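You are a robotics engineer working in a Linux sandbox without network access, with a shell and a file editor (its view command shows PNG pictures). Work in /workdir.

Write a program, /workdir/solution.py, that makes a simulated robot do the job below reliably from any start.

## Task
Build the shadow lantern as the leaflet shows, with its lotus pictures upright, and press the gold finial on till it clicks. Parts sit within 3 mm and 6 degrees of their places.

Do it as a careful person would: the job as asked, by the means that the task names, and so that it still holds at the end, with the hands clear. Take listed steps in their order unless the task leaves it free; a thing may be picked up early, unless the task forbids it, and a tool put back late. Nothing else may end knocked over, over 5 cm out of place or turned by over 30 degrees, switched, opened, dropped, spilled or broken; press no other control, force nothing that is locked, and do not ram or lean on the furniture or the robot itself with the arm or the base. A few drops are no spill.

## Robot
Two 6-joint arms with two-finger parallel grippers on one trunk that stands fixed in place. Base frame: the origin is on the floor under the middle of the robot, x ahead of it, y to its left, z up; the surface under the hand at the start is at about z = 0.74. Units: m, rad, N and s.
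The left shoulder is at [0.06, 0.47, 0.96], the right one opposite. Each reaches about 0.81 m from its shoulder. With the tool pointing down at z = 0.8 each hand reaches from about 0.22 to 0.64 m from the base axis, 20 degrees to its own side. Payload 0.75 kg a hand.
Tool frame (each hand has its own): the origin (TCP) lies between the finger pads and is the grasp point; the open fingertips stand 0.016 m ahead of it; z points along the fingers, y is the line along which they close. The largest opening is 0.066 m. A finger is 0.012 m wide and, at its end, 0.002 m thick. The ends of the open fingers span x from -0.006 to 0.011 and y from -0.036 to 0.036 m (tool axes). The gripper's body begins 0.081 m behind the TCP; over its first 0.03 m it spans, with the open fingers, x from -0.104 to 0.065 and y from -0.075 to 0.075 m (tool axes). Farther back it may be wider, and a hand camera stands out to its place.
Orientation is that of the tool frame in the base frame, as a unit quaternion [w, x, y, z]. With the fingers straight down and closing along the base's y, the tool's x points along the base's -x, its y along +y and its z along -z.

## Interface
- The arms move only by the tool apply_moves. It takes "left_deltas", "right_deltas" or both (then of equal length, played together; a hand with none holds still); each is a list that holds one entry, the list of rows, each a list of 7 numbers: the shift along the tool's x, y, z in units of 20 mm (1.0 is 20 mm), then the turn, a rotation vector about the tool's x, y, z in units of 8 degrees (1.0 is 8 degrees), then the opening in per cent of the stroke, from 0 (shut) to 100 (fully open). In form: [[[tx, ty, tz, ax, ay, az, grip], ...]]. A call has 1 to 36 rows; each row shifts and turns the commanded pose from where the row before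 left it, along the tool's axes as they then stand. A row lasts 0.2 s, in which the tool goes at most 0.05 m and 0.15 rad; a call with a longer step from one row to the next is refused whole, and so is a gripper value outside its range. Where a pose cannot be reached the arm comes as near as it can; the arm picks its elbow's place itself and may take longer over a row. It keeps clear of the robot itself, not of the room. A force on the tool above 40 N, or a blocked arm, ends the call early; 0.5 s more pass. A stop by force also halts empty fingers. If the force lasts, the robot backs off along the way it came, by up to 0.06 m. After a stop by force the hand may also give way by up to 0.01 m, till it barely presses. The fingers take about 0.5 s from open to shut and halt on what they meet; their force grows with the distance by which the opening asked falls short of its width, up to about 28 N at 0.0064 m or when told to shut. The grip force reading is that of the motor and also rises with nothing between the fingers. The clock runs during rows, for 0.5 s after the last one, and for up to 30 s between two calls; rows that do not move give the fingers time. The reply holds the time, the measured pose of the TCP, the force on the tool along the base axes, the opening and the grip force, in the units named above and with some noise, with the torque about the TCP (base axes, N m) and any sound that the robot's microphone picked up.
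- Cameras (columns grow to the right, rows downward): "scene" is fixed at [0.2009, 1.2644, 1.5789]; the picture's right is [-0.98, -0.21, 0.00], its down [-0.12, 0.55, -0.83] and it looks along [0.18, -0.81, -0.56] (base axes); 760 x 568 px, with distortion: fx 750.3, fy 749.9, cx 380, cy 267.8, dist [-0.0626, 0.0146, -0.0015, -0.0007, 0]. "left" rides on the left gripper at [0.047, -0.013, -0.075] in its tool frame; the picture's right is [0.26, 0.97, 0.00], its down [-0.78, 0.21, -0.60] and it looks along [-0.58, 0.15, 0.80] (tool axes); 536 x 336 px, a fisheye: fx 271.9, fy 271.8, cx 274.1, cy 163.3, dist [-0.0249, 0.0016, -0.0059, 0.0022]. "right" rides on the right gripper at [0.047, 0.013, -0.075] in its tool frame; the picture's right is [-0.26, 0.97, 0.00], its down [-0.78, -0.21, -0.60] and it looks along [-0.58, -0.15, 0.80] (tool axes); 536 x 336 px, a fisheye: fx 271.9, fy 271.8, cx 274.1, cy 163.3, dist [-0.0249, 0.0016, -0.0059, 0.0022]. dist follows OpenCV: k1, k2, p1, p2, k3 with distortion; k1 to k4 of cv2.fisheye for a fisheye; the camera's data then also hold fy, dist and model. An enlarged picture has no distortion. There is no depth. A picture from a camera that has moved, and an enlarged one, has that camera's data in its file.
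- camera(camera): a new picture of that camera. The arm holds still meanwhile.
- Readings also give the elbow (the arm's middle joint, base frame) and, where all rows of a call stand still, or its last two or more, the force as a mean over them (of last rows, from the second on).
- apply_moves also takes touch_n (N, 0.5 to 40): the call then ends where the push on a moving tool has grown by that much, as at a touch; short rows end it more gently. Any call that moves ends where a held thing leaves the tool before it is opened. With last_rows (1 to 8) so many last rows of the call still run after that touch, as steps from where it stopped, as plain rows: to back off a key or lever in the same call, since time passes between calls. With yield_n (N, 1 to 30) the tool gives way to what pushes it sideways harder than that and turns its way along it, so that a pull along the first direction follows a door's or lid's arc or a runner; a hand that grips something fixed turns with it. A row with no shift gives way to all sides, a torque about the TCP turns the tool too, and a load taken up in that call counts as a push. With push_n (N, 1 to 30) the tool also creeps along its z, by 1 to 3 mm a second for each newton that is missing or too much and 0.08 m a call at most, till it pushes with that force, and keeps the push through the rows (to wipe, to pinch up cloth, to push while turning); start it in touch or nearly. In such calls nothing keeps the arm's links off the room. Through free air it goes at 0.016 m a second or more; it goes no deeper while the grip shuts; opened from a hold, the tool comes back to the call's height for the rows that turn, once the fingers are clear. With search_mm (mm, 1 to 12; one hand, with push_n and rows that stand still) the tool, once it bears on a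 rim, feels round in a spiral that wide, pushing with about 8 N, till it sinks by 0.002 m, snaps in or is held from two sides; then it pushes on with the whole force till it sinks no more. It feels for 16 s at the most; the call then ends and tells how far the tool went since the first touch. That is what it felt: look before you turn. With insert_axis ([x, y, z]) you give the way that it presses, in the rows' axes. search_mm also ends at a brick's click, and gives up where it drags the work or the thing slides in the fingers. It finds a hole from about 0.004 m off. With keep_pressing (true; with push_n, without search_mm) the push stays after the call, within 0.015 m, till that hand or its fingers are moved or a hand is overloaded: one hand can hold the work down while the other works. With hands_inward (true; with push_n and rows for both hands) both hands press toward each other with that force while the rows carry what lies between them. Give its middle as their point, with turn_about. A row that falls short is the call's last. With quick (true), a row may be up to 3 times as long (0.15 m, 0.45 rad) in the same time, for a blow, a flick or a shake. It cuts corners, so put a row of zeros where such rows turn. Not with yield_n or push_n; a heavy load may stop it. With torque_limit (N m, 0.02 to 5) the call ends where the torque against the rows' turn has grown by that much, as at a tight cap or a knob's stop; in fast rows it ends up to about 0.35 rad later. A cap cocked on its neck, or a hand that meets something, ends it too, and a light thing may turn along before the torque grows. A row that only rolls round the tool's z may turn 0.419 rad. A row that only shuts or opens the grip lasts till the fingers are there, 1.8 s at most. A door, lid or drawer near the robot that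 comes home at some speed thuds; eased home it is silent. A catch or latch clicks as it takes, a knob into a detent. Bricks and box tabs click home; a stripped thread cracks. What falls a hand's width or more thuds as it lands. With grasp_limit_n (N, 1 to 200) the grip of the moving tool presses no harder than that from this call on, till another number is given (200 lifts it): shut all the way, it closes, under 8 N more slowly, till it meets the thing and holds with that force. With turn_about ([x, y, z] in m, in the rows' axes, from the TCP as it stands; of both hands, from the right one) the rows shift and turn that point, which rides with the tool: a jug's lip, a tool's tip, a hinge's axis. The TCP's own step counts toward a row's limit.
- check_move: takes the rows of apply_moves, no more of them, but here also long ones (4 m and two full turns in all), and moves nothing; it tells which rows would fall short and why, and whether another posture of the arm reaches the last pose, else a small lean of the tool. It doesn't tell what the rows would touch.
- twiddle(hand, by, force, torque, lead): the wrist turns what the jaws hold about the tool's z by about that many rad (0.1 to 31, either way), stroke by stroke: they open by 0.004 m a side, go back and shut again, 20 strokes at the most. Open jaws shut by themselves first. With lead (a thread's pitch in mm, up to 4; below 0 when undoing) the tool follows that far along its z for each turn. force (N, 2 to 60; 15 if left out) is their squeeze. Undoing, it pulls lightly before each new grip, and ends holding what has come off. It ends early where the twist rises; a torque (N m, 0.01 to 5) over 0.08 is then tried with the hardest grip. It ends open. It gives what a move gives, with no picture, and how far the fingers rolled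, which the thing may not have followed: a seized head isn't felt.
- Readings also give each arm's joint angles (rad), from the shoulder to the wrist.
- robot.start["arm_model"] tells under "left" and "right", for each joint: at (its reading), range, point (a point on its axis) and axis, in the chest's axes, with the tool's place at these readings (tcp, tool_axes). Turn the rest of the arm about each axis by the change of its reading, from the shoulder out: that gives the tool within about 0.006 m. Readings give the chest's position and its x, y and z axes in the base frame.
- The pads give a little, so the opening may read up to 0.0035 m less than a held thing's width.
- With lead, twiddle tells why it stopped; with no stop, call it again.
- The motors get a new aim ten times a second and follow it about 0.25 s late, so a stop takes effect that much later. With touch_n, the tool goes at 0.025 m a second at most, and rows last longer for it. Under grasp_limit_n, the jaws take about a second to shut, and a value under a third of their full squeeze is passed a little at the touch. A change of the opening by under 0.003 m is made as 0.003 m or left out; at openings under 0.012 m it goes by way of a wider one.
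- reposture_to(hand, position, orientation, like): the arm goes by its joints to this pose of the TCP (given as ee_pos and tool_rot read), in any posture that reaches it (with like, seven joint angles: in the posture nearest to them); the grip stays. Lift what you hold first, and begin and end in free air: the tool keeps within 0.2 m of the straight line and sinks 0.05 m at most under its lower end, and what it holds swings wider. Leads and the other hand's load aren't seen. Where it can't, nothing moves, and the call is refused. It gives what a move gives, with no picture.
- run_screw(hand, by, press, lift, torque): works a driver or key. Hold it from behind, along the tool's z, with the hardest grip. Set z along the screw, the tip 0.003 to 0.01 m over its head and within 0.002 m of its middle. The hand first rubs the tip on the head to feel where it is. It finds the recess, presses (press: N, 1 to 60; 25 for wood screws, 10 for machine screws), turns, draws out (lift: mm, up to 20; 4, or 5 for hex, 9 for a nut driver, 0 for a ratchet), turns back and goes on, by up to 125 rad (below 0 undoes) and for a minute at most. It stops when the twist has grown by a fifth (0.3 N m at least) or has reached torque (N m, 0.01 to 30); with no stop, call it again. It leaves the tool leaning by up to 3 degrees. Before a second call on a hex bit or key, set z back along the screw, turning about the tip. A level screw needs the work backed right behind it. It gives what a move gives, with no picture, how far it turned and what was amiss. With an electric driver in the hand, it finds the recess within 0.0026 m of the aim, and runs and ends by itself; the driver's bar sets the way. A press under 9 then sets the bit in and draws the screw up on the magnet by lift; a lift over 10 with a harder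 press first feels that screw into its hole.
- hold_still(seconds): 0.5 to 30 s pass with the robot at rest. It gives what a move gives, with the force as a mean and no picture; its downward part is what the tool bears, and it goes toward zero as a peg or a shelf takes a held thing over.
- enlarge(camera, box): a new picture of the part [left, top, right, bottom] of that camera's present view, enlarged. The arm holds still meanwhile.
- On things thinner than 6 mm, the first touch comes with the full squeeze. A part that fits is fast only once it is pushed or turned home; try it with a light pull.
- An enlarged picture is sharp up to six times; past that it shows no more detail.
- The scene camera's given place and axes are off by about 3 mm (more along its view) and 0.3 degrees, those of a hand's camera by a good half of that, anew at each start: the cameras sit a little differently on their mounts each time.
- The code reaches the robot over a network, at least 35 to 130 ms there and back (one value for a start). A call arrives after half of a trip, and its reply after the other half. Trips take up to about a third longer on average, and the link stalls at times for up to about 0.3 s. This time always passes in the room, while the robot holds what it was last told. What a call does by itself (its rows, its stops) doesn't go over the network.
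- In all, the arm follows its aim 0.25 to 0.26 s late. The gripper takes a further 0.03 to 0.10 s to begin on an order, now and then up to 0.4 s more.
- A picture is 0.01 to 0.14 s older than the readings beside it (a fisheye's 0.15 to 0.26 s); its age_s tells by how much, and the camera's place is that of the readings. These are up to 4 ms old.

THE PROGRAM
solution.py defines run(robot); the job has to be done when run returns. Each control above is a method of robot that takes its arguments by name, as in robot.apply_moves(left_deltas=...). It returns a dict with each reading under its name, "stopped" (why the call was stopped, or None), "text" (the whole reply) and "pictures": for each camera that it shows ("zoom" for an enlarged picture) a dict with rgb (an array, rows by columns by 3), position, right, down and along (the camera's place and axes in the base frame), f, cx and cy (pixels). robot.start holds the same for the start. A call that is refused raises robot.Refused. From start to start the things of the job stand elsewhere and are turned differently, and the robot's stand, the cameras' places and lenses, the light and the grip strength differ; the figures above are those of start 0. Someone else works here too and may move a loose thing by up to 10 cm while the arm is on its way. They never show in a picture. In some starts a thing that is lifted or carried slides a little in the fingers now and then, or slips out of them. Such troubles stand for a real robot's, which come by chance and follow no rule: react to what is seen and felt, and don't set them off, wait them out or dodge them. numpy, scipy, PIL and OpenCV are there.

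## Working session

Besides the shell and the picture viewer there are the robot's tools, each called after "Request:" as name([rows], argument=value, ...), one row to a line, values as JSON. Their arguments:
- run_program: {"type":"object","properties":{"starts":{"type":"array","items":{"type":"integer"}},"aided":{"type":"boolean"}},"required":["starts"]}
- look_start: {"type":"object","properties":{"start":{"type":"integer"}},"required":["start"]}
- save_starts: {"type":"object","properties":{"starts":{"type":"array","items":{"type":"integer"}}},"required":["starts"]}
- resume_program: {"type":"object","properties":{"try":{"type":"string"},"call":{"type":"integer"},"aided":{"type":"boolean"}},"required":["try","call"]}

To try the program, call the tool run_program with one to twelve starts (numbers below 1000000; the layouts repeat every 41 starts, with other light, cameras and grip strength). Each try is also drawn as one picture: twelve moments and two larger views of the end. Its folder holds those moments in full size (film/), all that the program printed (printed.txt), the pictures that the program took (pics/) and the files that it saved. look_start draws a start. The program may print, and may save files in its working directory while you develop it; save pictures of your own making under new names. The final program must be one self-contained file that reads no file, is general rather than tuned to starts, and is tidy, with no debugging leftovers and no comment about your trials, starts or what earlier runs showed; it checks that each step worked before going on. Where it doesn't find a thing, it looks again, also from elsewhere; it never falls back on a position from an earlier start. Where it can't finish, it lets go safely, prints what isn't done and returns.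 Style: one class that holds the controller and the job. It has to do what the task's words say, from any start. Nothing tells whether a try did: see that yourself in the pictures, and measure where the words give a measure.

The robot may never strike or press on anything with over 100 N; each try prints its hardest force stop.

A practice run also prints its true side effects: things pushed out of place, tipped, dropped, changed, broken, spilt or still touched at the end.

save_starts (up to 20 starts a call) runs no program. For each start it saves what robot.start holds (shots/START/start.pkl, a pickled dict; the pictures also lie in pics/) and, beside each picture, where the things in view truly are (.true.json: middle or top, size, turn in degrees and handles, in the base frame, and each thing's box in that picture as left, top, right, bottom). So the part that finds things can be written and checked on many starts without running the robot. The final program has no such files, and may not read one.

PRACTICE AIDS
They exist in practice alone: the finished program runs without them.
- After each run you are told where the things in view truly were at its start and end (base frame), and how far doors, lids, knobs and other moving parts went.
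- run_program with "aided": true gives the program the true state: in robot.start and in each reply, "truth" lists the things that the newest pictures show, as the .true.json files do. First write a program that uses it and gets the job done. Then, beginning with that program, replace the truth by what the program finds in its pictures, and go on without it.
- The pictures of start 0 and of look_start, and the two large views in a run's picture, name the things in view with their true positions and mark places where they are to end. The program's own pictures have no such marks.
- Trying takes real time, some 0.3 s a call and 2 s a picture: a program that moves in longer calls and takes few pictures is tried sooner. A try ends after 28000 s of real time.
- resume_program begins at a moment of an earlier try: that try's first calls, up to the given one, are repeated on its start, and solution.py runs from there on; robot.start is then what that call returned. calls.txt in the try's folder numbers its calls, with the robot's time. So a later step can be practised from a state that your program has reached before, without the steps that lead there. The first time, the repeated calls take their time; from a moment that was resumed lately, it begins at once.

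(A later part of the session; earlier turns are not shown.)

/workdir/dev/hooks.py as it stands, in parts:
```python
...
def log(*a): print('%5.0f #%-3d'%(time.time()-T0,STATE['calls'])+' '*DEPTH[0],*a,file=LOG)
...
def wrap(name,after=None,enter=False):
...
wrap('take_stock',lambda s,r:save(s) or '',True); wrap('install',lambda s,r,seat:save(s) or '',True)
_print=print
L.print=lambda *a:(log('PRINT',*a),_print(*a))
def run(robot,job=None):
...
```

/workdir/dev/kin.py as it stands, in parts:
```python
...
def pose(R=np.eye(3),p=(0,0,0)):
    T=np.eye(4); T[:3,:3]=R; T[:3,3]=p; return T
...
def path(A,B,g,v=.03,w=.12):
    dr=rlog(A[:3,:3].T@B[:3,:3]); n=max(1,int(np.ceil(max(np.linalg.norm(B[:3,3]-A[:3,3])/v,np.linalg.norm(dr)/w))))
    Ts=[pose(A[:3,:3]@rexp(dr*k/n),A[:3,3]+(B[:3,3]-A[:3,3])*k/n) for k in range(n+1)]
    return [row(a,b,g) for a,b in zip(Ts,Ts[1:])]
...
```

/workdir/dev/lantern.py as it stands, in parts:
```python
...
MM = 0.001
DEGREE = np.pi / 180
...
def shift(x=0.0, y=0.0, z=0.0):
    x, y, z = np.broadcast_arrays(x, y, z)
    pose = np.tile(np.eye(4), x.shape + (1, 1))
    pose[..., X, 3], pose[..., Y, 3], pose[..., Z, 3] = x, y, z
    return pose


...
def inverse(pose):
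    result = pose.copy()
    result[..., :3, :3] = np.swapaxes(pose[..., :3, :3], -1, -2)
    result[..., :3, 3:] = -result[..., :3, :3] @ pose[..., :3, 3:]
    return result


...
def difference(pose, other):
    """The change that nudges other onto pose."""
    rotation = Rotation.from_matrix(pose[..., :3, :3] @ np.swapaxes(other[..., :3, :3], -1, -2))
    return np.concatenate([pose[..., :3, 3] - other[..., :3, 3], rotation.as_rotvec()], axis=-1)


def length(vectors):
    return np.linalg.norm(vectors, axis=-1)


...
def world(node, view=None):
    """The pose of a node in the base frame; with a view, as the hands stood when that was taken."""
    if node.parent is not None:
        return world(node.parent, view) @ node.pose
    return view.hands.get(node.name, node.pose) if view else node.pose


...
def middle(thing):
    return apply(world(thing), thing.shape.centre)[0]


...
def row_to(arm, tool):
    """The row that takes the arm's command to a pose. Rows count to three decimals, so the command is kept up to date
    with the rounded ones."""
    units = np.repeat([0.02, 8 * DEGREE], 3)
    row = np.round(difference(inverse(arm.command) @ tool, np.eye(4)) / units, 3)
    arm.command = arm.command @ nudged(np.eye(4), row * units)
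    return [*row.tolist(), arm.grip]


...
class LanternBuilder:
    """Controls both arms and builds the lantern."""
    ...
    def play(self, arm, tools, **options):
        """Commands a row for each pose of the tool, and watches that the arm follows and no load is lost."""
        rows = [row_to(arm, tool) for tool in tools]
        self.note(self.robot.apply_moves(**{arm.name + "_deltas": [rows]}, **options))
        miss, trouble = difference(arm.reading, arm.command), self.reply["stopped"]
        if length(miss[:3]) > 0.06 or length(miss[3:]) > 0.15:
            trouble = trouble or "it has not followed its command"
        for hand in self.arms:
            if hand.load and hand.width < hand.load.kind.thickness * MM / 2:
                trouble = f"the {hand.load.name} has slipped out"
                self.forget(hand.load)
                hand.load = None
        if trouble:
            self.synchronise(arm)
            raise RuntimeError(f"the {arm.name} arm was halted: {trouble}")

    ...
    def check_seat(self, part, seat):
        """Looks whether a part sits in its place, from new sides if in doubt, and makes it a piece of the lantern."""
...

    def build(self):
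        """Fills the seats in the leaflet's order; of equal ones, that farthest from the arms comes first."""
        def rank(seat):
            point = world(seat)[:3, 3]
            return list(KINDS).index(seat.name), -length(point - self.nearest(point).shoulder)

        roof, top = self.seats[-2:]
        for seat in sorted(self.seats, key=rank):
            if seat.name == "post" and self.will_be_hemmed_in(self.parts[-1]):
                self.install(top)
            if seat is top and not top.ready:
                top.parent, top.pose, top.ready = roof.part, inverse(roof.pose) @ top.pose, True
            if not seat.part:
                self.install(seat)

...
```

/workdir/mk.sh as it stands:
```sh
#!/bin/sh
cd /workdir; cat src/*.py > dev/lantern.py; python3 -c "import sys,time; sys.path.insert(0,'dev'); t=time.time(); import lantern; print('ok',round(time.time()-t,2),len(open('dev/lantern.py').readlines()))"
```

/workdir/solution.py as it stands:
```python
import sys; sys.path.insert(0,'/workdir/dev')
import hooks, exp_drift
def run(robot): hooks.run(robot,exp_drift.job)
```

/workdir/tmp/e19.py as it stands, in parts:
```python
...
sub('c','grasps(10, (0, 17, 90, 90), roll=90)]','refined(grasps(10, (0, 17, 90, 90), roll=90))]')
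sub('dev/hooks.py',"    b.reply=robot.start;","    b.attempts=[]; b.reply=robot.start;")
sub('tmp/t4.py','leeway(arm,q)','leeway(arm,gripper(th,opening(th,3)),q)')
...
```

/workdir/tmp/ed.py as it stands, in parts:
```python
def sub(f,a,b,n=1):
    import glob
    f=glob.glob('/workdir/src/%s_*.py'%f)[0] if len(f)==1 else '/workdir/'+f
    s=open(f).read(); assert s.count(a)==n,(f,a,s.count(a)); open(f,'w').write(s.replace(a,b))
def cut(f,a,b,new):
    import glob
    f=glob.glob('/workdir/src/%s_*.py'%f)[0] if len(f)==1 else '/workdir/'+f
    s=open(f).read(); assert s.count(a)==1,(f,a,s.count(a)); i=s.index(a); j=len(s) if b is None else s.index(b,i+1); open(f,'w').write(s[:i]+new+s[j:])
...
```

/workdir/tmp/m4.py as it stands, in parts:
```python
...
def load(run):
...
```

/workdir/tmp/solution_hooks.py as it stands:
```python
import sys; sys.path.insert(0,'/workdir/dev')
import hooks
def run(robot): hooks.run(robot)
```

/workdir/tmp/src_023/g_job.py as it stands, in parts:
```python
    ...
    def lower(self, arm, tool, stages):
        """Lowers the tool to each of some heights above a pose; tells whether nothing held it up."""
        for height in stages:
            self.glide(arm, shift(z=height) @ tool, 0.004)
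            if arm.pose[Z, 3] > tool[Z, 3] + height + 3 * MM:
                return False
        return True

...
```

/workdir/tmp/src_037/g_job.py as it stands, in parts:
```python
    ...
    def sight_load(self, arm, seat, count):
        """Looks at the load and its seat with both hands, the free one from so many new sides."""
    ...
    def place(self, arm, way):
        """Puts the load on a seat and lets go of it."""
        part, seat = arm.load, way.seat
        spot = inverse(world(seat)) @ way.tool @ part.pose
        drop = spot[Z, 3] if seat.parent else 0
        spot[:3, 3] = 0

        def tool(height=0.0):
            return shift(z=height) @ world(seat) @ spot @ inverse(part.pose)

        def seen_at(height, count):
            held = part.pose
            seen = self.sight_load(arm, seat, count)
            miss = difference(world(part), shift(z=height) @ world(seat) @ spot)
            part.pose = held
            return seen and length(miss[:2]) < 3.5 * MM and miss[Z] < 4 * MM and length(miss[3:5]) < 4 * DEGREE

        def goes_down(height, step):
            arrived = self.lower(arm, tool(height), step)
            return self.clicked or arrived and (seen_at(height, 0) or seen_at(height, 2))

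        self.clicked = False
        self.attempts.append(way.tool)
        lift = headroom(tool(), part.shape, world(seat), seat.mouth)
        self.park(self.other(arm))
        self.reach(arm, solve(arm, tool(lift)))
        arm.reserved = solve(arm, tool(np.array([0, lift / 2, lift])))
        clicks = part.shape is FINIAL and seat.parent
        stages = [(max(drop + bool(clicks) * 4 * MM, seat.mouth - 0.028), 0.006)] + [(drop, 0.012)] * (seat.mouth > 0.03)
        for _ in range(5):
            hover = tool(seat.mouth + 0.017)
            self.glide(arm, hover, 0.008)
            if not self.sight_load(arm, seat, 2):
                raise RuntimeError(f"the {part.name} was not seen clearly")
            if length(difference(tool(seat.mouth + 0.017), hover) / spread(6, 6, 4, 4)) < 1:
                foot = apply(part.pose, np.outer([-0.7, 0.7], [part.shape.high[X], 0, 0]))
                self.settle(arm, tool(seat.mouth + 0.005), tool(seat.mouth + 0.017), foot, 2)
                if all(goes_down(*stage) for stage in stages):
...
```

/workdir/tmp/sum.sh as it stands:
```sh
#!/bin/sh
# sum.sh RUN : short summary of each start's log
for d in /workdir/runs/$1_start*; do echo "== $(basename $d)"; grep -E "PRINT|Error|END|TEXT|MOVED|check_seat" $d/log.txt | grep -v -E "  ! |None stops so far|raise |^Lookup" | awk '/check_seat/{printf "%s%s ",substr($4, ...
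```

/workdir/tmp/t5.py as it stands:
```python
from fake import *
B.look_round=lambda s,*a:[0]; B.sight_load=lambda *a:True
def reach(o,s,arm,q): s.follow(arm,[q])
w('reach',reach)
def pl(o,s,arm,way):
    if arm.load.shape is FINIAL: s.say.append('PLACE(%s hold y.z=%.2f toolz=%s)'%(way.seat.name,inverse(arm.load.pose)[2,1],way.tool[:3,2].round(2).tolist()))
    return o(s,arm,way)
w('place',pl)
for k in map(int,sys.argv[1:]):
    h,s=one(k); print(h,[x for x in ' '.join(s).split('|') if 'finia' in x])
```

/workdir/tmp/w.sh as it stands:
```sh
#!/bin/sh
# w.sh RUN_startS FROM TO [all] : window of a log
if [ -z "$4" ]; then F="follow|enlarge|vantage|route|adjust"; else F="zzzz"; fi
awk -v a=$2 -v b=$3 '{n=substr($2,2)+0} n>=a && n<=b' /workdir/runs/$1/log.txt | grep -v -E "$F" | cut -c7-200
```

```bash
cd /workdir && cp tmp/solution_hooks.py solution.py; tmp/w.sh 037_start14 232 375 | grep -v -E "locate|agree" | cut -c1-230; grep -m1 "TEXT.*body" runs/037_start14/log.txt; tmp/w.sh 037_start17 375 400 | cut -c1-200; sed -n '/^BASE = /,/^FURNITURE/p' src/a_geometry.py
```

```text
#235  check_seat drum 1 drum -> True TRUEREL[-1.  0. 94.] mine-true [-2.  -1.5 -0. ] tilt 1 cpu 1.5
#235 CHECKPOINT 
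#235 install -> None  cpu 5.8
#235  pick_options finial 1 [lantern] -> rec 16 holds [inf inf] cpu 0.8
#235 will_be_hemmed_in finial 1 -> True  cpu 1.5
#235 > install finial
#240  examine finial 1 list5 -> True [207.3 -69.8 748.6] ax[-28.6  49.7] mine-true [-3.2 -0.  -2.3] tilt 90 cpu 1.1
#240  is_screened finial 1 panel board -> False  cpu 0.7
#240  > pick finial 1 finial
#240   plan finial 1 finial -> rec cost 4.4 left stand tool z [-0.07, 0.11, -0.99] cpu 3.1
#245   still_there left finial 1 -> True  
#246     TEXT apply_moves None left hand out of reach, approached as far as the arm can: row 1 (row 1: the arm would meet the robot's body; short by 0.005 m and 0.017 rad)
#247     TEXT apply_moves None left hand out of reach, approached as far as the arm can: row 1 (row 1: the arm would meet the robot's body; short by 0.022 m and 0.035 rad)
#248     TEXT apply_moves None left hand out of reach, approached as far as the arm can: row 1 (row 1: the arm would meet the robot's body; short by 0.031 m and 0.052 rad)
#249     TEXT apply_moves None left hand out of reach, approached as far as the arm can: row 1 (row 1: the arm would meet the robot's body; short by 0.034 m and 0.052 rad)
#250     TEXT apply_moves None left hand out of reach, approached as far as the arm can: row 1 (row 1: the arm would meet the robot's body; short by 0.033 m and 0.052 rad)
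#250   ! settle RuntimeError the left hand has met something
#250  ! pick RuntimeError the left hand has met something
#250  PRINT Trying again, since the left hand has met something.
#250  > recover
#252    TEXT apply_moves None left hand out of reach, approached as far as the arm can: row 2 (row 2: the arm would meet the robot's body; short by 0.028 m and 0.017 rad)
#252    synchronise left -> None aim-read [-0.  0. -0. -0. -0. -0.] 
#252  > recover
#255   synchronise left -> None aim-read [  0.6 -12.4 -11.9  -0.9   5.9  -7.8] 
#267  examine finial 1 list5 -> True [207.9 -69.6 749.9] ax[-28.8  49.5] mine-true [-2.7  0.1 -1.1] tilt 90 cpu 1.1
#267   pick_options finial 1 -> rec 16 holds [2.3 2.9] cpu 0.7
#267   pick_options finial 1 -> rec 16 holds [2.3 2.9] cpu 0.7
#267  is_screened finial 1 panel board -> False  cpu 1.4
#267  > pick finial 1 finial
#267   pick_options finial 1 -> rec 16 holds [2.3 2.9] cpu 0.7
#267   plan finial 1 finial -> rec cost 6.0 left stand tool z [0.0, 0.0, -1.0] cpu 3.1
#272   still_there left finial 1 -> True  
#275   settle left T[204.  -52.5 782.1] -> None miss [-0.4 -1.   0.1] 
#279   settle left T[204.  -52.5 762.2] -> None miss [ 0.1 -0.4  0.7] 
#281   grip left finial 1 -> None w 33.3 [ 3.  15.3 13.5] ax[  0.1 -57.3] 
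#283  plan finial 1 finial -> rec cost 3.8 left stand tool z [0.01, -0.0, -1.0] cpu 1.2
#283  > place left rec
#287   sight_load left stand -> True inhand [ 3.2 16.6 13.5] ax[ -0.7 -57.3] rel [-2.  19.2 -1.6] ax[ 1.1 -2.1] base [406.4  54.7 740. ]  yaw -88.44 mine-true [-1.3 -1.3 -1.6] tilt 91 
#295   settle left T[540.7 376.8 769.7] -> None miss [ 0.5 -1.1  1.2] 
#296   lower left T[540.7 376.8 764.7] -> True  
#298   sight_load left stand -> True inhand [ 3.8 16.7 12.4] ax[ -1.4 -57.2] rel [-0.6  1.6 -0.8] ax[ 0.8 -1.7] base [406.4  54.7 740. ]  yaw -88.44 mine-true [-1.2 -0.6 -1.1] tilt 89 
#300   sight_load left stand -> True inhand [ 3.7 16.7 12.7] ax[ -1.2 -57.2] rel [-0.5  1.2 -0.8] ax[ 0.5 -1. ] base [406.4  54.7 740. ]  yaw -88.44 mine-true [-1.2 -0.6 -1.2] tilt 89 
#303   sight_load left stand -> True inhand [ 3.6 16.7 12.8] ax[ -1.3 -57.2] rel [-0.5 18.1 -0.3] ax[ 0.6 -1.2] base [406.4  54.7 740. ]  yaw -88.44 mine-true [-0.7 -0.7 -1.4] tilt 89 
#306   sight_load left stand -> True inhand [ 3.8 16.7 12.4] ax[ -1.6 -57.2] rel [-1.5 19.  -1.4] ax[ 0.5 -0.8] base [406.4  54.7 740. ]  yaw -88.44 mine-true [-0.6 -0.7 -0.4] tilt 88 
#314   settle left T[540.8 377.8 769.4] -> None miss [-0.2 -0.8 -0.4] 
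#315   lower left T[540.8 377.8 764.4] -> True  
#317   sight_load left stand -> True inhand [ 3.9 16.7 12. ] ax[ -1.5 -57.2] rel [-0.4 -0.6 -0.1] ax[ 0.2 -0.3] base [406.4  54.7 740. ]  yaw -88.44 mine-true [-0.9 -0.7 -0.8] tilt 87 
#319   sight_load left stand -> True inhand [ 3.9 16.7 12.1] ax[ -1.5 -57.2] rel [-0.4 -0.6 -0.1] ax[ 0.1 -0.2] base [406.4  54.7 740. ]  yaw -88.44 mine-true [-0.9 -0.7 -0.8] tilt 87 
#322   sight_load left stand -> True inhand [ 3.7 16.8 12.5] ax[ -1.6 -57.2] rel [-0.4 14.5  0.3] ax[0.1 0.3] base [406.4  54.7 740. ]  yaw -88.44 mine-true [-1.3 -0.7 -1.6] tilt 87 
#324   settle left T[540.8 377.9 769.5] -> None miss [-0.4  0.9 -0.5] 
#325   lower left T[540.8 377.9 764.5] -> True  
#327   sight_load left stand -> True inhand [ 4.  16.7 11.8] ax[ -1.6 -57.2] rel [-2.1 -0.2  2.4] ax[0.2 0.1] base [406.4  54.7 740. ]  yaw -88.44 mine-true [-0.4 -0.9 -0.3] tilt 87 
#329   sight_load left stand -> True inhand [ 4.  16.7 12.1] ax[ -1.5 -57.2] rel [-2.1 -0.5  2.4] ax[0.1 0.4] base [406.4  54.7 740. ]  yaw -88.44 mine-true [-1.4 -1.  -0.5] tilt 87 
#332   sight_load left stand -> True inhand [ 3.7 16.8 12.5] ax[ -1.6 -57.2] rel [-0.8 16.9  0.6] ax[0.2 0.1] base [406.4  54.7 740. ]  yaw -88.44 mine-true [-1.6 -1.2 -1.2] tilt 87 
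#337   settle left T[540.8 377.8 769.4] -> None miss [0.9 0.2 0.7] 
#338   lower left T[540.8 377.8 764.4] -> True  
#340   sight_load left stand -> True inhand [ 4.  16.7 12. ] ax[ -1.7 -57.2] rel [-1.1  1.5 -0.8] ax[ 0.1 -0.5] base [406.4  54.7 740. ]  yaw -88.44 mine-true [-1.2 -0.9 -0.8] tilt 88 
#342   sight_load left stand -> True inhand [ 3.9 16.7 12.2] ax[ -1.5 -57.2] rel [-1.   1.3 -0.8] ax[-0.  -0.4] base [406.4  54.7 740. ]  yaw -88.44 mine-true [-1.2 -1.   0. ] tilt 88 
#342  ! place RuntimeError the finial 1 does not go into its place
#342  PRINT Trying again, since the finial 1 does not go into its place.
#342  > recover
#351  plan finial 1 finial -> rec cost 4.1 left stand tool z [-0.18, 0.05, -0.98] cpu 1.1
#351  > place left rec
#356   sight_load left stand -> True inhand [ 4.2 16.7 14.2] ax[ -1.5 -57.2] rel [-0.8 15.2  2.4] ax[-0.4 -0.7] base [406.9  54.7 740. ]  yaw -88.45 mine-true [-1.  -0.6 -0.1] tilt 88 cpu 0.7
#358   settle left T[265.8 257.9 780.3] -> None miss [-0.3 -0.7 -1.2] 
#359   lower left T[265.8 257.9 775.3] -> True  
#361   sight_load left stand -> True inhand [ 4.6 16.7 13.6] ax[ -1.8 -57.1] rel [-1.2  0.2 -0.1] ax[ 0.4 -0.9] base [406.9  54.7 740. ]  yaw -88.45 mine-true [-1.9 -0.3 -0.2] tilt 87 
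#362   release left -> None w 50.2  
#364 CHECKPOINT 
#364 install -> None  cpu 24.2
#364 > install post
#369  examine post 1 list5 -> True [443.1 390.7 749.6] ax[-0. -0.] mine-true [-0.9 -0.4  0.1] tilt 0 cpu 0.7
#369  > pick post 1 post
#369   plan post 1 post -> rec cost 0.7 left post tool z [0.01, -0.5, -0.87] 
#374   still_there left post 1 -> True  
  760 #246     TEXT apply_moves None left hand out of reach, approached as far as the arm can: row 1 (row 1: the arm would meet the robot's body; short by 0.005 m and 0.017 rad)
#375   settle left T[381.5 -17.9 903.9] -> None miss [0.6 0.5 0.8] 
#380   lower left T[381.5 -17.9 878.9] -> True  
#382    locate [v114,v115] [base,post 1,post 2] -> 0.812  cpu 0.5
#382    locate [v114,v115] [post 3] -> 0.938  
#382     agree post 3 0.94 ['v114', 'v115']
#382     agree base 0.80 ['v114', 'v115']
#382   sight_load left post -> True inhand [ 35.    1.3 127.2] ax[-14.3  -0.5] rel [ 0.2 -0.2 -0. ] ax[ 0.5 -0.3] base [452.8 -43.9 740. ]  yaw -66.60 mine-true [ 5.3 -1.2 -1. ] tilt 0 cpu 1.1
#383   release left -> None w 32.2  
#387   locate [v116,v117] [post 3] -> 0.855  
#387  check_seat post 3 post -> True TRUEREL[-54.8 -54.9  85. ] mine-true [ 4.5 -0.3 -0. ] tilt 0 
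#387 CHECKPOINT 
#387 install -> None  cpu 4.8
#387 will_be_hemmed_in finial 1 -> False  
#387 > install post
#387  ! examine RuntimeError the right arm has no free way
#387  PRINT Trying again, since the right arm has no free way.
#387  > recover
#396    locate [v118,v119] list7 -> 0.786  cpu 1.7
#396    locate [v118,v119] list7 -> 0.787  cpu 0.6
#396   relocate base -> None [452.9 -43.3 740. ] ax[ 0. -0.] yaw -66.4 cpu 2.4
BASE = model(solid(block(155.4, 155.4, 0, 7.5), DARK), solid(block(147.8, 147.8, 7.5, 27.3), RED),
             solid(lathe((2, 27.3), (2, 118), sides=4)),
             holes=[circle(15.8, 27.3, x) for x in (-27, 27)] + [circle(11.9, 27.3, *xy, 4) for xy in CORNERS])
LIGHT = model(solid(lathe((14, 0), (15, 1), (15, 32.5), (14, 33.5)), WHITE),
              solid(lathe((2.6, 33.5), (4.3, 38), (0.8, 47), sides=12), GOLD))
DRUM = model(solid(lathe((29, 0), (29, 56)), WHITE), marks=[circle(28.1, 56)])
POST = model(solid(square((13.3, 0), (16, 1.4), (16, 138.6), (13.3, 140)), RED),
             solid(lathe((3.65, 140), (3.65, 149), (1.2, 155), sides=12), WOOD))
PANEL = model(solid(block(100.5, 3.6, 0, 118.3), WOOD),
              marks=[[(side * x, side * 1.8, z) for x, z in ((43.2, 7), (-43.2, 7), (-43.2, 111.3), (43.2, 111.3))]
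                     for side in (-1, 1)])
ROOF = model(solid(block(148, 148, 0, 6), RED), solid(square((92, 6), (26, 30)), RED),
             solid(lathe((11.5, 30), (11.5, 44)), RED),
             solid(lathe((3.6, 44), (3.6, 52), (2.6, 53), sides=12), WOOD),
             holes=[circle(4.8, 6, *xy, 12) for xy in CORNERS])
FINIAL = model(solid(lathe((9, 0), (9, 10.4), sides=20), GOLD),
               solid(lathe((9, 10.4), (11, 15.8), (11, 24), (5.5, 31.4), (1.6, 34), sides=20), GOLD))
LANTERN = model(solid(block(126, 126, 27, 147.5)), solid(block(148, 148, 147.5, 163)),
                solid(square((92, 153.5), (23, 180), (23, 191))))
BOARD = model(solid(block(260, 300, 0, 10), WOOD))
POST_SLOTS = list(product((-90, -30, 30, 90), [105]))
POST_RACK = model(solid(block(215, 34, 10, 26, 0, 105)))
PANEL_SLOTS = list(product((-66, 66), (41, 111)))
PANEL_RACK = model(*[solid(block(80, 25, 10, 26, *xy)) for xy in PANEL_SLOTS])
LEAFLET = model(solid(np.vstack([block(420, 3, 0, 0, 0, -76), block(420, 3, 265, 265, 0, 76)]), WHITE),
                solid(np.vstack([block(400, 180, 0, 0, 0, 25), block(400, 1, 240, 240, 0, 70)])))
PLATFORM = body("platform", model(solid(block(600, 1250, 600, 835, -130), spacing=3000)))
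FURNITURE = [body("table", model(solid(block(2000, 3000, 600, TABLE / MM, 500), spacing=3000))), PLATFORM,
```

```bash
cd /workdir && f=$(ls runs/037_start17/o/*post3_\<genexpr\>.jpg | head -1); echo $f; n=$(basename "$f" | cut -c2-4); n=$((10#$n)); python3 tmp/mont.py tmp/m.png 2 1.3 runs/037_start17/v/$(printf %03d $((n-2))).png runs/037_start17/v/$(printf %03d $((n-1))).png; cat src/e_survey.py | sed -n '95,190p'
```

```text
runs/037_start17/o/v113_post3_<genexpr>.jpg
            def gain(cameras):
                rays = directions(cameras[:, :3, 3], cells)
                worth = in_band(arm, cameras, cells) * ramp(rays[..., Z], 0.55, 0.8)
                for seen, old_rays in earlier:
                    worth *= 1 - seen * (1 - 0.4 * ramp(length(rays - old_rays), 0, 0.5))
                return worth

            for x, y in (0.33, 0.4), (0.55, 0.4), (0.55, 0.18), (0.33, 0.18), (0.44, 0.3):
                centre = np.array([[x, 0.06 + side * y, TABLE]])
                if self.vantage(arm, centre, 0.36, (0, 40), lambda cameras, _: 25 * gain(cameras).mean(1)):
                    camera = arm.pose @ arm.mount
                    earlier.append((in_band(arm, camera, cells), directions(camera[:3, 3], cells)))
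                    views += self.panorama(arm)
        return views

    def floor(self, points):
        """The height of the table, board or base under each of the points."""
        level = points * [1, 1, 0] + [0, 0, TABLE + 0.005]
        heights = np.full(len(points), TABLE)
        for thing in self.things:
            if thing.shape is BOARD or thing.shape is BASE:
                top = TABLE + (0.01 if thing.shape is BOARD else 0.027)
                heights[outside(thing.shape, apply(inverse(thing.pose), level)) < 0] = top
        return heights

    def spots(self, views, cue, count):
        return patches(views, *cue, [thing for thing in self.things if thing.shape is not BOARD], count)

    def find(self, part, views):
        """Examines the spots where the views suggest a loose part; takes it into the scene if it is there."""
        spots = [(rank, x, y, cue[2]) for cue in part.kind.cues
                 for rank, (x, y, _) in enumerate(self.spots(views, cue, 3))]
        for _, x, y, size in sorted(spots, key=lambda spot: spot[0]):
            poses = [resting(part.shape, stance, x, y, self.floor) for stance in part.kind.stances]
            if self.examine(part, poses, 0.012 + size / 5):
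                self.things.append(part)
                return True
        return False

    def find_board(self, views, kind, rack_shape, slots):
        """Looks for the board whose rack holds the parts of a kind."""
        board = body(kind + " board", BOARD)
        parts = [part for part in self.parts if part.kind is KINDS[kind]]
        group = [board, body(kind + " rack", rack_shape, parent=board), *parts]
        for part, slot in zip(parts, slots):
            part.pose, part.parent = shift(*np.array([*slot, 10]) * MM), board
        results = []
        for x, y, _ in self.spots(views, (WOOD, 0.01, 0.24), 3):
            board.pose = shift(x, y, TABLE) @ turn(Z, -np.pi / 2)
            if self.floor(board.pose[None, :3, 3])[0] == TABLE:
                near = showing(views, board, self.things, 8)
                score = self.locate(near, group, yawed(board.pose, -20, 20, 4), 0.07, spread(10, 2, 0.2, 3), 1)
                results.append((score, board.pose))
        score, board.pose = max(results, key=lambda result: result[0], default=(0, None))
        if score > 0.45:
            board.found = board.pose
            self.things += group

    def find_leaflet(self, views):
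        leaflet = body("leaflet", LEAFLET, shift(0.7, self.base.pose[Y, 3], TABLE) @ turn(Z, -np.pi / 2))
        near = showing(views, leaflet, self.things, 8)
        self.locate(near, [leaflet], yawed(leaflet.pose, -24, 24, 6), 0.16, spread(20, 2, 0.3, 5))
        score = self.locate(near, [leaflet], [leaflet.pose], 0.03, spread(10, 2, 0.5, 3))
        if score > 0.3:
            self.things.append(leaflet)

    def relocate(self, thing):
        """Finds the base or a board anew, with what stands in it, in case it has been moved."""
        arm = min(self.arms, key=lambda arm: (arm.load is not None, length(arm.shoulder - middle(thing))))
        group = [thing] + [other for other in self.things if other.parent is thing]
        before, frame = thing.pose, around(middle(thing), thing.shape.radius + 0.1)
        self.park(self.other(arm))
        for _ in range(2):
            views = self.look_round(arm, around(middle(thing), 0.1), frame, 0.36, (0, 50), 2, group)
            self.locate(views, group, [before, *yawed(before, -30, 30, 5)], 0.11, spread(20, 0.01, 0.001, 5))
            if self.locate(views, group, [thing.pose], 0.02, spread(5, 0.01, 0.001, 3)) > 0.45:
                return
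            thing.pose = before

    def take_stock(self):
        """Finds the leaflet, the boards and all parts, looking at the table from new sides while some are missing."""
        views = []
        for _ in range(4):
            views = self.overview() + views[:20]
            known = [thing.name for thing in self.things]
            if "leaflet" not in known:
                self.find_leaflet(views)
            for kind, rack, slots in ("post", POST_RACK, POST_SLOTS), ("panel", PANEL_RACK, PANEL_SLOTS):
                if kind + " board" not in known:
                    self.find_board(views, kind, rack, slots)
            if sum(thing.shape is BOARD or thing.shape is LEAFLET for thing in self.things) == 3:
                self.keep_out = LOOSE_THINGS
                missing = [part for part in self.parts if part not in self.things]
                if all([self.find(part, views) for part in sorted(missing, key=lambda part: -part.shape.radius)]):
                    return
        raise LookupError("not everything was found on the table")
```

View /workdir/tmp/m.png

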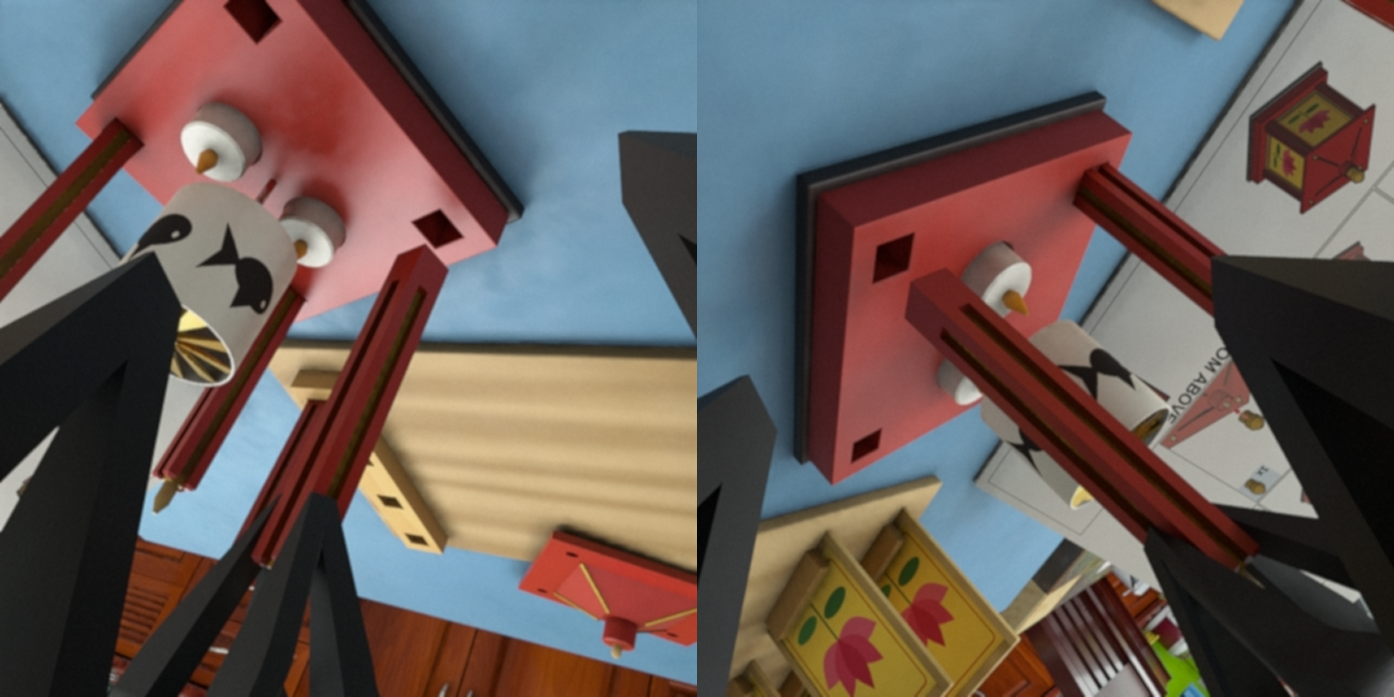

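```bash
cd /workdir/tmp && cat ed.py && cat > e20.py <<'EOF'
from ed import *
sub('c','''    """The row that takes the arm's command to a pose. Rows count to three decimals, so the command is kept up to date
    with the rounded ones."""
    units = np.repeat([0.02, 8 * DEGREE], 3)
    row = np.round(difference(inverse(arm.command) @ tool, np.eye(4)) / units, 3)
''','''    """The row that takes the arm's command to a pose. It is given in whole steps of 0.1 mm and 0.04 degrees, which
    the robot adds up without loss, so that the command stays known."""
    units = np.repeat([0.02, 8 * DEGREE], 3)
    row = np.round(200 * difference(inverse(arm.command) @ tool, np.eye(4)) / units) / 200
''')
sub('d','''        if length(miss[:3]) > 0.06 or length(miss[3:]) > 0.15:
''','''        if length(miss[:3]) > 0.06 or length(miss[3:]) > 0.15 or "out of reach" in self.reply["text"]:
''')
cut('g','''        def seen_at(height, count):''','''        self.clicked = False
        self.attempts.append(way.tool)''','''        def looks_right(height, guided, count):
            held, goal = part.pose, shift(z=height) @ world(seat) @ spot
            seen = self.sight_load(arm, seat, count)
            miss, part.pose = world(part) - goal, held
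            if guided:
                return miss[Z, 3] < 8 * MM
            return seen and length(miss[:2, 3]) < 3.5 * MM and miss[Z, 3] < 4 * MM and length(miss[:, Z]) < 4 * DEGREE

        def goes_down(height, step, guided):
            arrived = self.lower(arm, tool(height), step)
            return self.clicked or arrived and any(looks_right(height, guided, count) for count in (0, 2))

''')
sub('g','''        stages = [(max(drop + bool(clicks) * 4 * MM, seat.mouth - 0.028), 0.006)] + [(drop, 0.012)] * (seat.mouth > 0.03)
''','''        stages = [(max(drop + bool(clicks) * 4 * MM, seat.mouth - 0.028), 0.006, False)]
        stages += [(drop, 0.012, True)] * (seat.mouth > 0.03)
''')
sub('g','''        """Puts the load on a seat and lets go of it."""''','''        """Puts the load on a seat and lets go of it. It has to be seen entering the seat; from then on the seat
        guides it, and it is only drawn back if it is felt or seen to stick."""''')
EOF
python3 e20.py && cd .. && ./mk.sh && sed -n '/def place/,/def press/p' src/g_job.py; cat src/b_vision.py
```

```text
def sub(f,a,b,n=1):
    import glob
    f=glob.glob('/workdir/src/%s_*.py'%f)[0] if len(f)==1 else '/workdir/'+f
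    s=open(f).read(); assert s.count(a)==n,(f,a,s.count(a)); open(f,'w').write(s.replace(a,b))
def cut(f,a,b,new):
    import glob
    f=glob.glob('/workdir/src/%s_*.py'%f)[0] if len(f)==1 else '/workdir/'+f
    s=open(f).read(); assert s.count(a)==1,(f,a,s.count(a)); i=s.index(a); j=len(s) if b is None else s.index(b,i+1); open(f,'w').write(s[:i]+new+s[j:])
def add(f,new):
    import glob
    open(glob.glob('/workdir/src/%s_*.py'%f)[0],'a').write(new)
ok 0.34 1783
    def place(self, arm, way):
        """Puts the load on a seat and lets go of it. It has to be seen entering the seat; from then on the seat
        guides it, and it is only drawn back if it is felt or seen to stick."""
        part, seat = arm.load, way.seat
        spot = inverse(world(seat)) @ way.tool @ part.pose
        drop = spot[Z, 3] if seat.parent else 0
        spot[:3, 3] = 0

        def tool(height=0.0):
            return shift(z=height) @ world(seat) @ spot @ inverse(part.pose)

        def looks_right(height, guided, count):
            held, goal = part.pose, shift(z=height) @ world(seat) @ spot
            seen = self.sight_load(arm, seat, count)
            miss, part.pose = world(part) - goal, held
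            if guided:
                return miss[Z, 3] < 8 * MM
            return seen and length(miss[:2, 3]) < 3.5 * MM and miss[Z, 3] < 4 * MM and length(miss[:, Z]) < 4 * DEGREE

        def goes_down(height, step, guided):
            arrived = self.lower(arm, tool(height), step)
            return self.clicked or arrived and any(looks_right(height, guided, count) for count in (0, 2))

        self.clicked = False
        self.attempts.append(way.tool)
        lift = headroom(tool(), part.shape, world(seat), seat.mouth)
        self.park(self.other(arm))
        self.reach(arm, solve(arm, tool(lift)))
        arm.reserved = solve(arm, tool(np.array([0, lift / 2, lift])))
        clicks = part.shape is FINIAL and seat.parent
        stages = [(max(drop + bool(clicks) * 4 * MM, seat.mouth - 0.028), 0.006, False)]
        stages += [(drop, 0.012, True)] * (seat.mouth > 0.03)
        for _ in range(5):
            hover = tool(seat.mouth + 0.017)
            self.glide(arm, hover, 0.008)
            if not self.sight_load(arm, seat, 2):
                raise RuntimeError(f"the {part.name} was not seen clearly")
            if length(difference(tool(seat.mouth + 0.017), hover) / spread(6, 6, 4, 4)) < 1:
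                foot = apply(part.pose, np.outer([-0.7, 0.7], [part.shape.high[X], 0, 0]))
                self.settle(arm, tool(seat.mouth + 0.005), tool(seat.mouth + 0.017), foot, 2)
                if all(goes_down(*stage) for stage in stages):
                    break
        else:
            raise RuntimeError(f"the {part.name} does not go into its place")
        if clicks:
            self.press(arm, tool())
        top = tool(lift)
        self.release(arm)
        part.pose = world(seat) @ spot
        self.glide(arm, shift(z=0.02) @ forward(arm, arm.wish), pause=0)
        self.glide(arm, top, 0.015, pause=2)
        arm.reserved = []

    def press(self, arm, tool):


# Vision: models are sought by their outlines and then fitted to the edges in the pictures.

def colour_maps(image):
    """How much each pixel looks like each of the colours; gold turns greenish where it mirrors something blue."""
    hue, saturation, value = np.moveaxis(cv2.cvtColor(image, cv2.COLOR_RGB2HSV), -1, 0)
    hue = (hue + 90) % 360 - 90
    lit = ramp(value, 0.06, 0.14)
    warm = ramp(hue, 16, 26) * ramp(hue, 80, 65) * lit
    greenish = ramp(hue, 55, 70) * ramp(hue, 170, 150) * ramp(saturation, 0.15, 0.3) * lit
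    return [ramp(hue, -45, -30) * ramp(hue, 24, 14) * ramp(saturation, 0.18, 0.3) * lit,
            warm * ramp(saturation, 0.12, 0.22),
            ramp(saturation - 0.08 * warm, 0.28, 0.15) * ramp(value, 0.2, 0.35),
            np.maximum(warm * ramp(saturation, 0.38, 0.58), greenish),
            ramp(value, 0.4, 0.25) * ramp(saturation * value, 0.12, 0.07)]


def make_view(name, picture, pose, blockers, hands):
    image = cv2.GaussianBlur(np.ascontiguousarray(picture["rgb"]), (0, 0), 0.7)
    colours = [np.uint8(255 * shares) for shares in colour_maps(np.float32(image) / 255)]
    return Record(name=name, pose=pose, parent=None, image=image, colours=colours, blockers=blockers, hands=hands,
                  focal=picture["f"], centre=np.array([picture["cx"], picture["cy"]]))


def project(view, points):
    """Pixels and depths of points."""
    local = (points - view.pose[:3, 3]) @ view.pose[:3, :3]
    depth = np.maximum(local[..., 2], MM)
    return view.focal * local[..., :2] / depth[..., None] + view.centre, depth


def in_picture(view, pixels):
    return np.all((pixels > 4) & (pixels < np.array(view.image.shape[1::-1]) - 5), axis=-1)


def read(image, pixels):
    """The values of an image at some pixels, from 0 to 1."""
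    return np.float32(cv2.remap(image, np.float32(pixels), None, cv2.INTER_LINEAR, None, cv2.BORDER_REPLICATE)) / 255


def edge_points(view, thing, scene, count=200):
    """Points on the edges of a thing that the view should show, with their outward normals in the picture."""
    shape, pose = thing.shape, world(thing, view)
    itself, others = body(thing.name, shape, pose), [other for other in scene if other is not thing]
    eye = apply(inverse(pose), view.pose[:3, 3])[0]
    rays = eye - shape.edges[:, 0]
    facing = np.einsum("nkj,nj->nk", shape.edges[:, 2:4], rays / length(rays)[:, None])
    contour = ((facing[:, 0] > 0) != (facing[:, 1] > 0)) & ~shape.rims
    sharp = (shape.edges[:, 2] * shape.edges[:, 3]).sum(1) < 0.6
    drawn = np.flatnonzero(contour | ((facing.min(1) > 0.1) & (sharp | shape.rims)))
    ends = project(view, apply(pose, shape.edges[drawn, :2]))[0]
    spans = np.append(0, np.cumsum(np.minimum(length(ends[:, 0] - ends[:, 1]), 1500)))
    step = np.clip(spans[-1] / count, 2.5, 2000 / count)
    places = np.interp(np.arange(step / 2, spans[-1], step), spans, np.arange(len(spans)))
    index = drawn[places.astype(int)]
    start, end, _, _, outward = np.moveaxis(shape.edges[index], 1, 0)
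    local = start + (end - start) * (places % 1)[:, None]
    across = np.cross(local - eye, end - start)
    across *= (np.where((across * outward).sum(1) < 0, -1, 1) / (length(across) + 1e-12))[:, None]
    points = apply(pose, local)
    pixels, depths = project(view, points)
    normals = (across @ pose[:3, :3].T @ view.pose[:3, :3])[:, :2]
    seen = in_picture(view, pixels) & (depths > 0.02)
    expected = (seen & contour[index]).sum()
    seen[seen] = ~hidden(view.pose[:3, 3], points[seen], [itself, *others, *view.blockers])
    beyond = apply(pose, eye + 2 * (local + across * MM - eye))[seen]
    telling = (contour[index[seen]] & ~hidden(view.pose[:3, 3], beyond, [itself])) | shape.rims[index[seen]]
    return Record(view=view, thing=thing, local=local[seen], points=points[seen], pixels=pixels[seen],
                  scale=view.focal / depths[seen], normals=(normals / (length(normals)[:, None] + 1e-12))[seen],
                  colours=shape.colours[index[seen]], rims=shape.rims[index[seen]], telling=telling,
                  expected=expected)


def match(edges, reach):
    """Finds for each edge point the best edge in the picture within reach (in metres) along its normal."""
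    view, normals = edges.view, edges.normals
    edges.reach = int(np.clip(reach * np.median(edges.scale), 3, 40))
    steps = np.arange(-edges.reach - 3, edges.reach + 4.0)
    lines = edges.pixels[:, None] + normals[:, None] * steps[:, None]
    sideways = normals[:, None, ::-1] * [1.5, -1.5]
    profiles = sum(read(view.image, lines + k * sideways) for k in (-1, 0, 1)) / 3
    contrast = length(profiles[:, 4:-2] - profiles[:, 2:-4])
    inside = read(view.image, lines - normals[:, None] * 1.8 * MM * edges.scale[:, None, None])
    gold = edges.colours == GOLD
    own_colour = np.choose(edges.colours[:, None], colour_maps(profiles))[:, 1:-5]
    own_colour = np.maximum(own_colour, colour_maps(inside)[GOLD][:, 1:-5] * (gold & ~edges.rims)[:, None])
    quality = ramp(contrast / (0.15 + profiles[:, 3:-3].max(2)), 0, 0.15) * (0.1 + 0.9 * own_colour)
    brightness, paleness = profiles.sum(2), profiles.min(2) / (profiles.max(2) + 0.01)
    quality[edges.rims & ~gold] *= (brightness[:, 5:-1] < brightness[:, 1:-5])[edges.rims & ~gold]
    quality[edges.rims & gold] *= ramp(paleness[:, 5:-1] - paleness[:, 1:-5], 0.04, 0.12)[edges.rims & gold]
    peaks = (contrast[:, 1:-1] >= contrast[:, :-2]) & (contrast[:, 1:-1] > contrast[:, 2:])
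    scores = quality[:, 1:-1] * peaks * np.exp(-(steps[4:-4] / edges.reach) ** 2)
    rows, best = np.arange(len(scores)), scores.argmax(1) + 1
    before, peak, after = (contrast[rows, best + k] for k in (-1, 0, 1))
    fine = np.clip(0.5 * (before - after) / np.minimum(before - 2 * peak + after, -1e-6), -0.5, 0.5)
    edges.offsets = steps[best + 3] + fine
    edges.weights = quality[rows, best] * (scores.max(1) > 0) * (quality[rows, best] > 0.2)
    return edges


def matches(views, things, scene, reach):
    found = [edge_points(view, thing, scene) for view in views for thing in things]
    return [match(edges, reach) for edges in found if len(edges.points) > 2]


def fit(views, things, free, scene, reaches=(6 * MM, 3 * MM, 1.5 * MM, 0.8 * MM)):
    """Moves the free nodes, given with the spread of their six coordinates, till the things match the views."""
    nodes = [node for node, _ in free]
    starts = np.array([node.pose for node in nodes])
    prior = np.concatenate([spread for _, spread in free]) ** -2.0
    for reach in reaches:
        found = matches(views, things, scene, reach)
        for round_ in range(5):
            normal = np.diag(prior)
            pull = prior * difference(starts, np.array([node.pose for node in nodes])).ravel()
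            for edges in found:
                view, points = edges.view, apply(world(edges.thing, edges.view), edges.local)
                pixels, depths = project(view, points)
                misses = ((edges.pixels - pixels) * edges.normals).sum(1) + edges.offsets
                outward = (edges.normals * (pixels - view.centre)).sum(1)
                slopes = np.column_stack([view.focal * edges.normals, -outward]) / depths[:, None]
                slopes = slopes @ view.pose[:3, :3].T
                jacobian = np.zeros((len(points), len(prior)))
                for k, node in enumerate(nodes):
                    sign = int(rides_on(edges.thing, node)) - int(view is node)
                    if sign:
                        axes = np.eye(3) if node.parent is None else world(node.parent)[:3, :3]
                        levers = np.cross(points - world(node)[:3, 3], slopes)
                        jacobian[:, 6 * k:6 * k + 6] = sign * np.hstack([slopes @ axes, levers @ axes])
                noise = max(0.6, 0.15 * MM * edges.scale.mean(), edges.reach / 3 * 0.7 ** round_)
                weights = 0.3 * edges.weights / (noise + misses ** 2 / noise) ** 2
                normal = normal + jacobian.T @ (jacobian * weights[:, None])
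                pull = pull + jacobian.T @ (weights * misses)
            for node, change in zip(nodes, np.linalg.solve(normal, pull).reshape(-1, 6)):
                node.pose = nudged(node.pose, change)


def agreement(views, things, scene):
    """The share of the things' outlines and rims that the views bear out; no view outweighs the others."""
    counts = np.zeros((len(views), 3))
    for count, view in zip(counts, views):
        for edges in matches([view], things, scene, MM):
            close = np.abs(edges.offsets) < np.maximum(1, 0.4 * MM * edges.scale)
            count += (ramp(edges.weights, 0.2, 0.5) * close)[edges.telling].sum(), edges.telling.sum(), edges.expected
    hits, total, expected = 60 / np.maximum(counts[:, 1], 60) @ counts
    return hits / max(total, 0.3 * expected, 20)


def seek(views, things, scene, poses, shifts, margin):
    """Tries the first thing at all poses and shifts; returns the poses, each at its best shift, best first."""
    moves = shifts if things[0].parent is None else shifts @ world(things[0].parent)[:3, :3].T
    results = []
    for pose in poses:
        things[0].pose = pose
        contrast, total = np.zeros(len(shifts)), 10
        for view, thing in product(views, things):
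            edges = edge_points(view, thing, scene, 80)
            for colour in set(edges.colours[edges.telling]):
                use = edges.telling & (edges.colours == colour)
                pixels = project(view, edges.points[use, None] + moves)[0]
                step = (edges.normals * np.maximum(margin * edges.scale, 2)[:, None])[use, None]
                change = read(view.colours[colour], pixels - step) - read(view.colours[colour], pixels + step)
                contrast += (change * in_picture(view, pixels)).sum(0)
                total += use.sum()
        results.append((contrast.max() / total, shift(*shifts[contrast.argmax()]) @ pose))
    return [pose for _, pose in sorted(results, key=lambda result: -result[0])]


def patches(views, colour, height, size, scene, count):
    """The places above the table where the views agree on a patch of this colour and size that is not yet known."""
    cell = 0.004
    places = np.stack(np.meshgrid(np.arange(0.17, 0.9, cell), np.arange(-0.58, 0.7, cell), TABLE + height), -1)[:, :, 0]
    votes, voters = np.zeros((2, *places.shape[:2]), np.float32)
    for view in views:
        unknown = np.full(view.image.shape[:2], 255, np.uint8)
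        for thing in [*scene, *view.blockers]:
            for item in thing.shape.solids:
                pixels, depths = project(view, apply(world(thing), item.corners))
                if depths.min() > 0.01:
                    cv2.fillConvexPoly(unknown, cv2.convexHull(pixels.round().astype(np.int32)), 0)
        pixels = project(view, places)[0]
        valid = read(cv2.erode(unknown, np.ones((5, 5))), pixels) * in_picture(view, pixels)
        votes += valid * read(view.colours[colour], pixels)
        voters += valid
    cells = round(size / cell) | 1
    shares = votes / (voters + 0.5)
    scores = cv2.blur(shares, (cells, cells)) - 0.7 * cv2.blur(shares, (3 * cells, 3 * cells))
    found = []
    while len(found) < count and scores.max() > 0.12:
        found.append(places[np.unravel_index(scores.argmax(), scores.shape)])
        scores[length(places - found[-1]) < max(size, 0.03)] = 0
    return found
```

```bash
cd /workdir/tmp && cat > e21.py <<'EOF'
from ed import *
sub('g','''    def build(self):
''','''    def inspect_posts(self):
        """Makes sure that no post has left its hole while the panels went in."""
        for seat in self.seats:
            if seat.name == "post" and not any(self.check_seat(seat.part, seat) for _ in range(3)):
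                seat.part = None
                raise LookupError("a post has left its hole and cannot get back past the panels")

    def build(self):
''')
sub('g','''            if seat is top and not top.ready:
''','''            if seat is roof:
                self.inspect_posts()
            if seat is top and not top.ready:
''')
sub('dev/hooks.py','''_print=print
''','''wrap('inspect_posts',lambda *a:'',True)
_start=int(os.getcwd().split('start')[-1].split('_')[0]) if '/runs/' in os.getcwd() else 0
DROPS={2:['tea light 1','post 2'],3:['drum 1','finial 1'],4:['roof 1','post 4'],5:['panel 2']}.get(_start//41,[])
_follow=L.LanternBuilder.follow
def follow(self,arm,path,*a,**k):
    if arm.load and arm.load.name in DROPS and len(path)>6 and __import__('sys')._getframe(1).f_code.co_name=='travel':
        DROPS.remove(arm.load.name); n=np.random.default_rng(_start+len(DROPS)).integers(1,len(path))
        _follow(self,arm,path[:n],0); log('DROP',arm.load.name,n,len(path),L.middle(arm.load)*1e3)
        self.robot.apply_moves(**{arm.name+'_deltas':[[[0]*6+[100]]*4+[[0]*6+[0]]*4]}); path=path[n:n+1]
    return _follow(self,arm,path,*a,**k)
L.LanternBuilder.follow=follow
_print=print
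''')
EOF
python3 e21.py && cd .. && ./mk.sh && sed -i 's/PRINT|Error/PRINT|DROP|Error/' tmp/sum.sh && cd tmp && OMP_NUM_THREADS=1 python3 t5.py 5 && cd .. && python3 -c "
import sys; sys.path.insert(0,'dev'); import hooks" && rm -rf tmp/src_040 && cp -r src tmp/src_040; cat solution.py
```

```text
ok 0.33 1792
5 ok 494s cpu4 [' finia L2.4 L1.0 PLACE(finial hold y.z=-0.00 toolz=[0.96, 0.29, -0.0])']
import sys; sys.path.insert(0,'/workdir/dev')
import hooks
def run(robot): hooks.run(robot)
```

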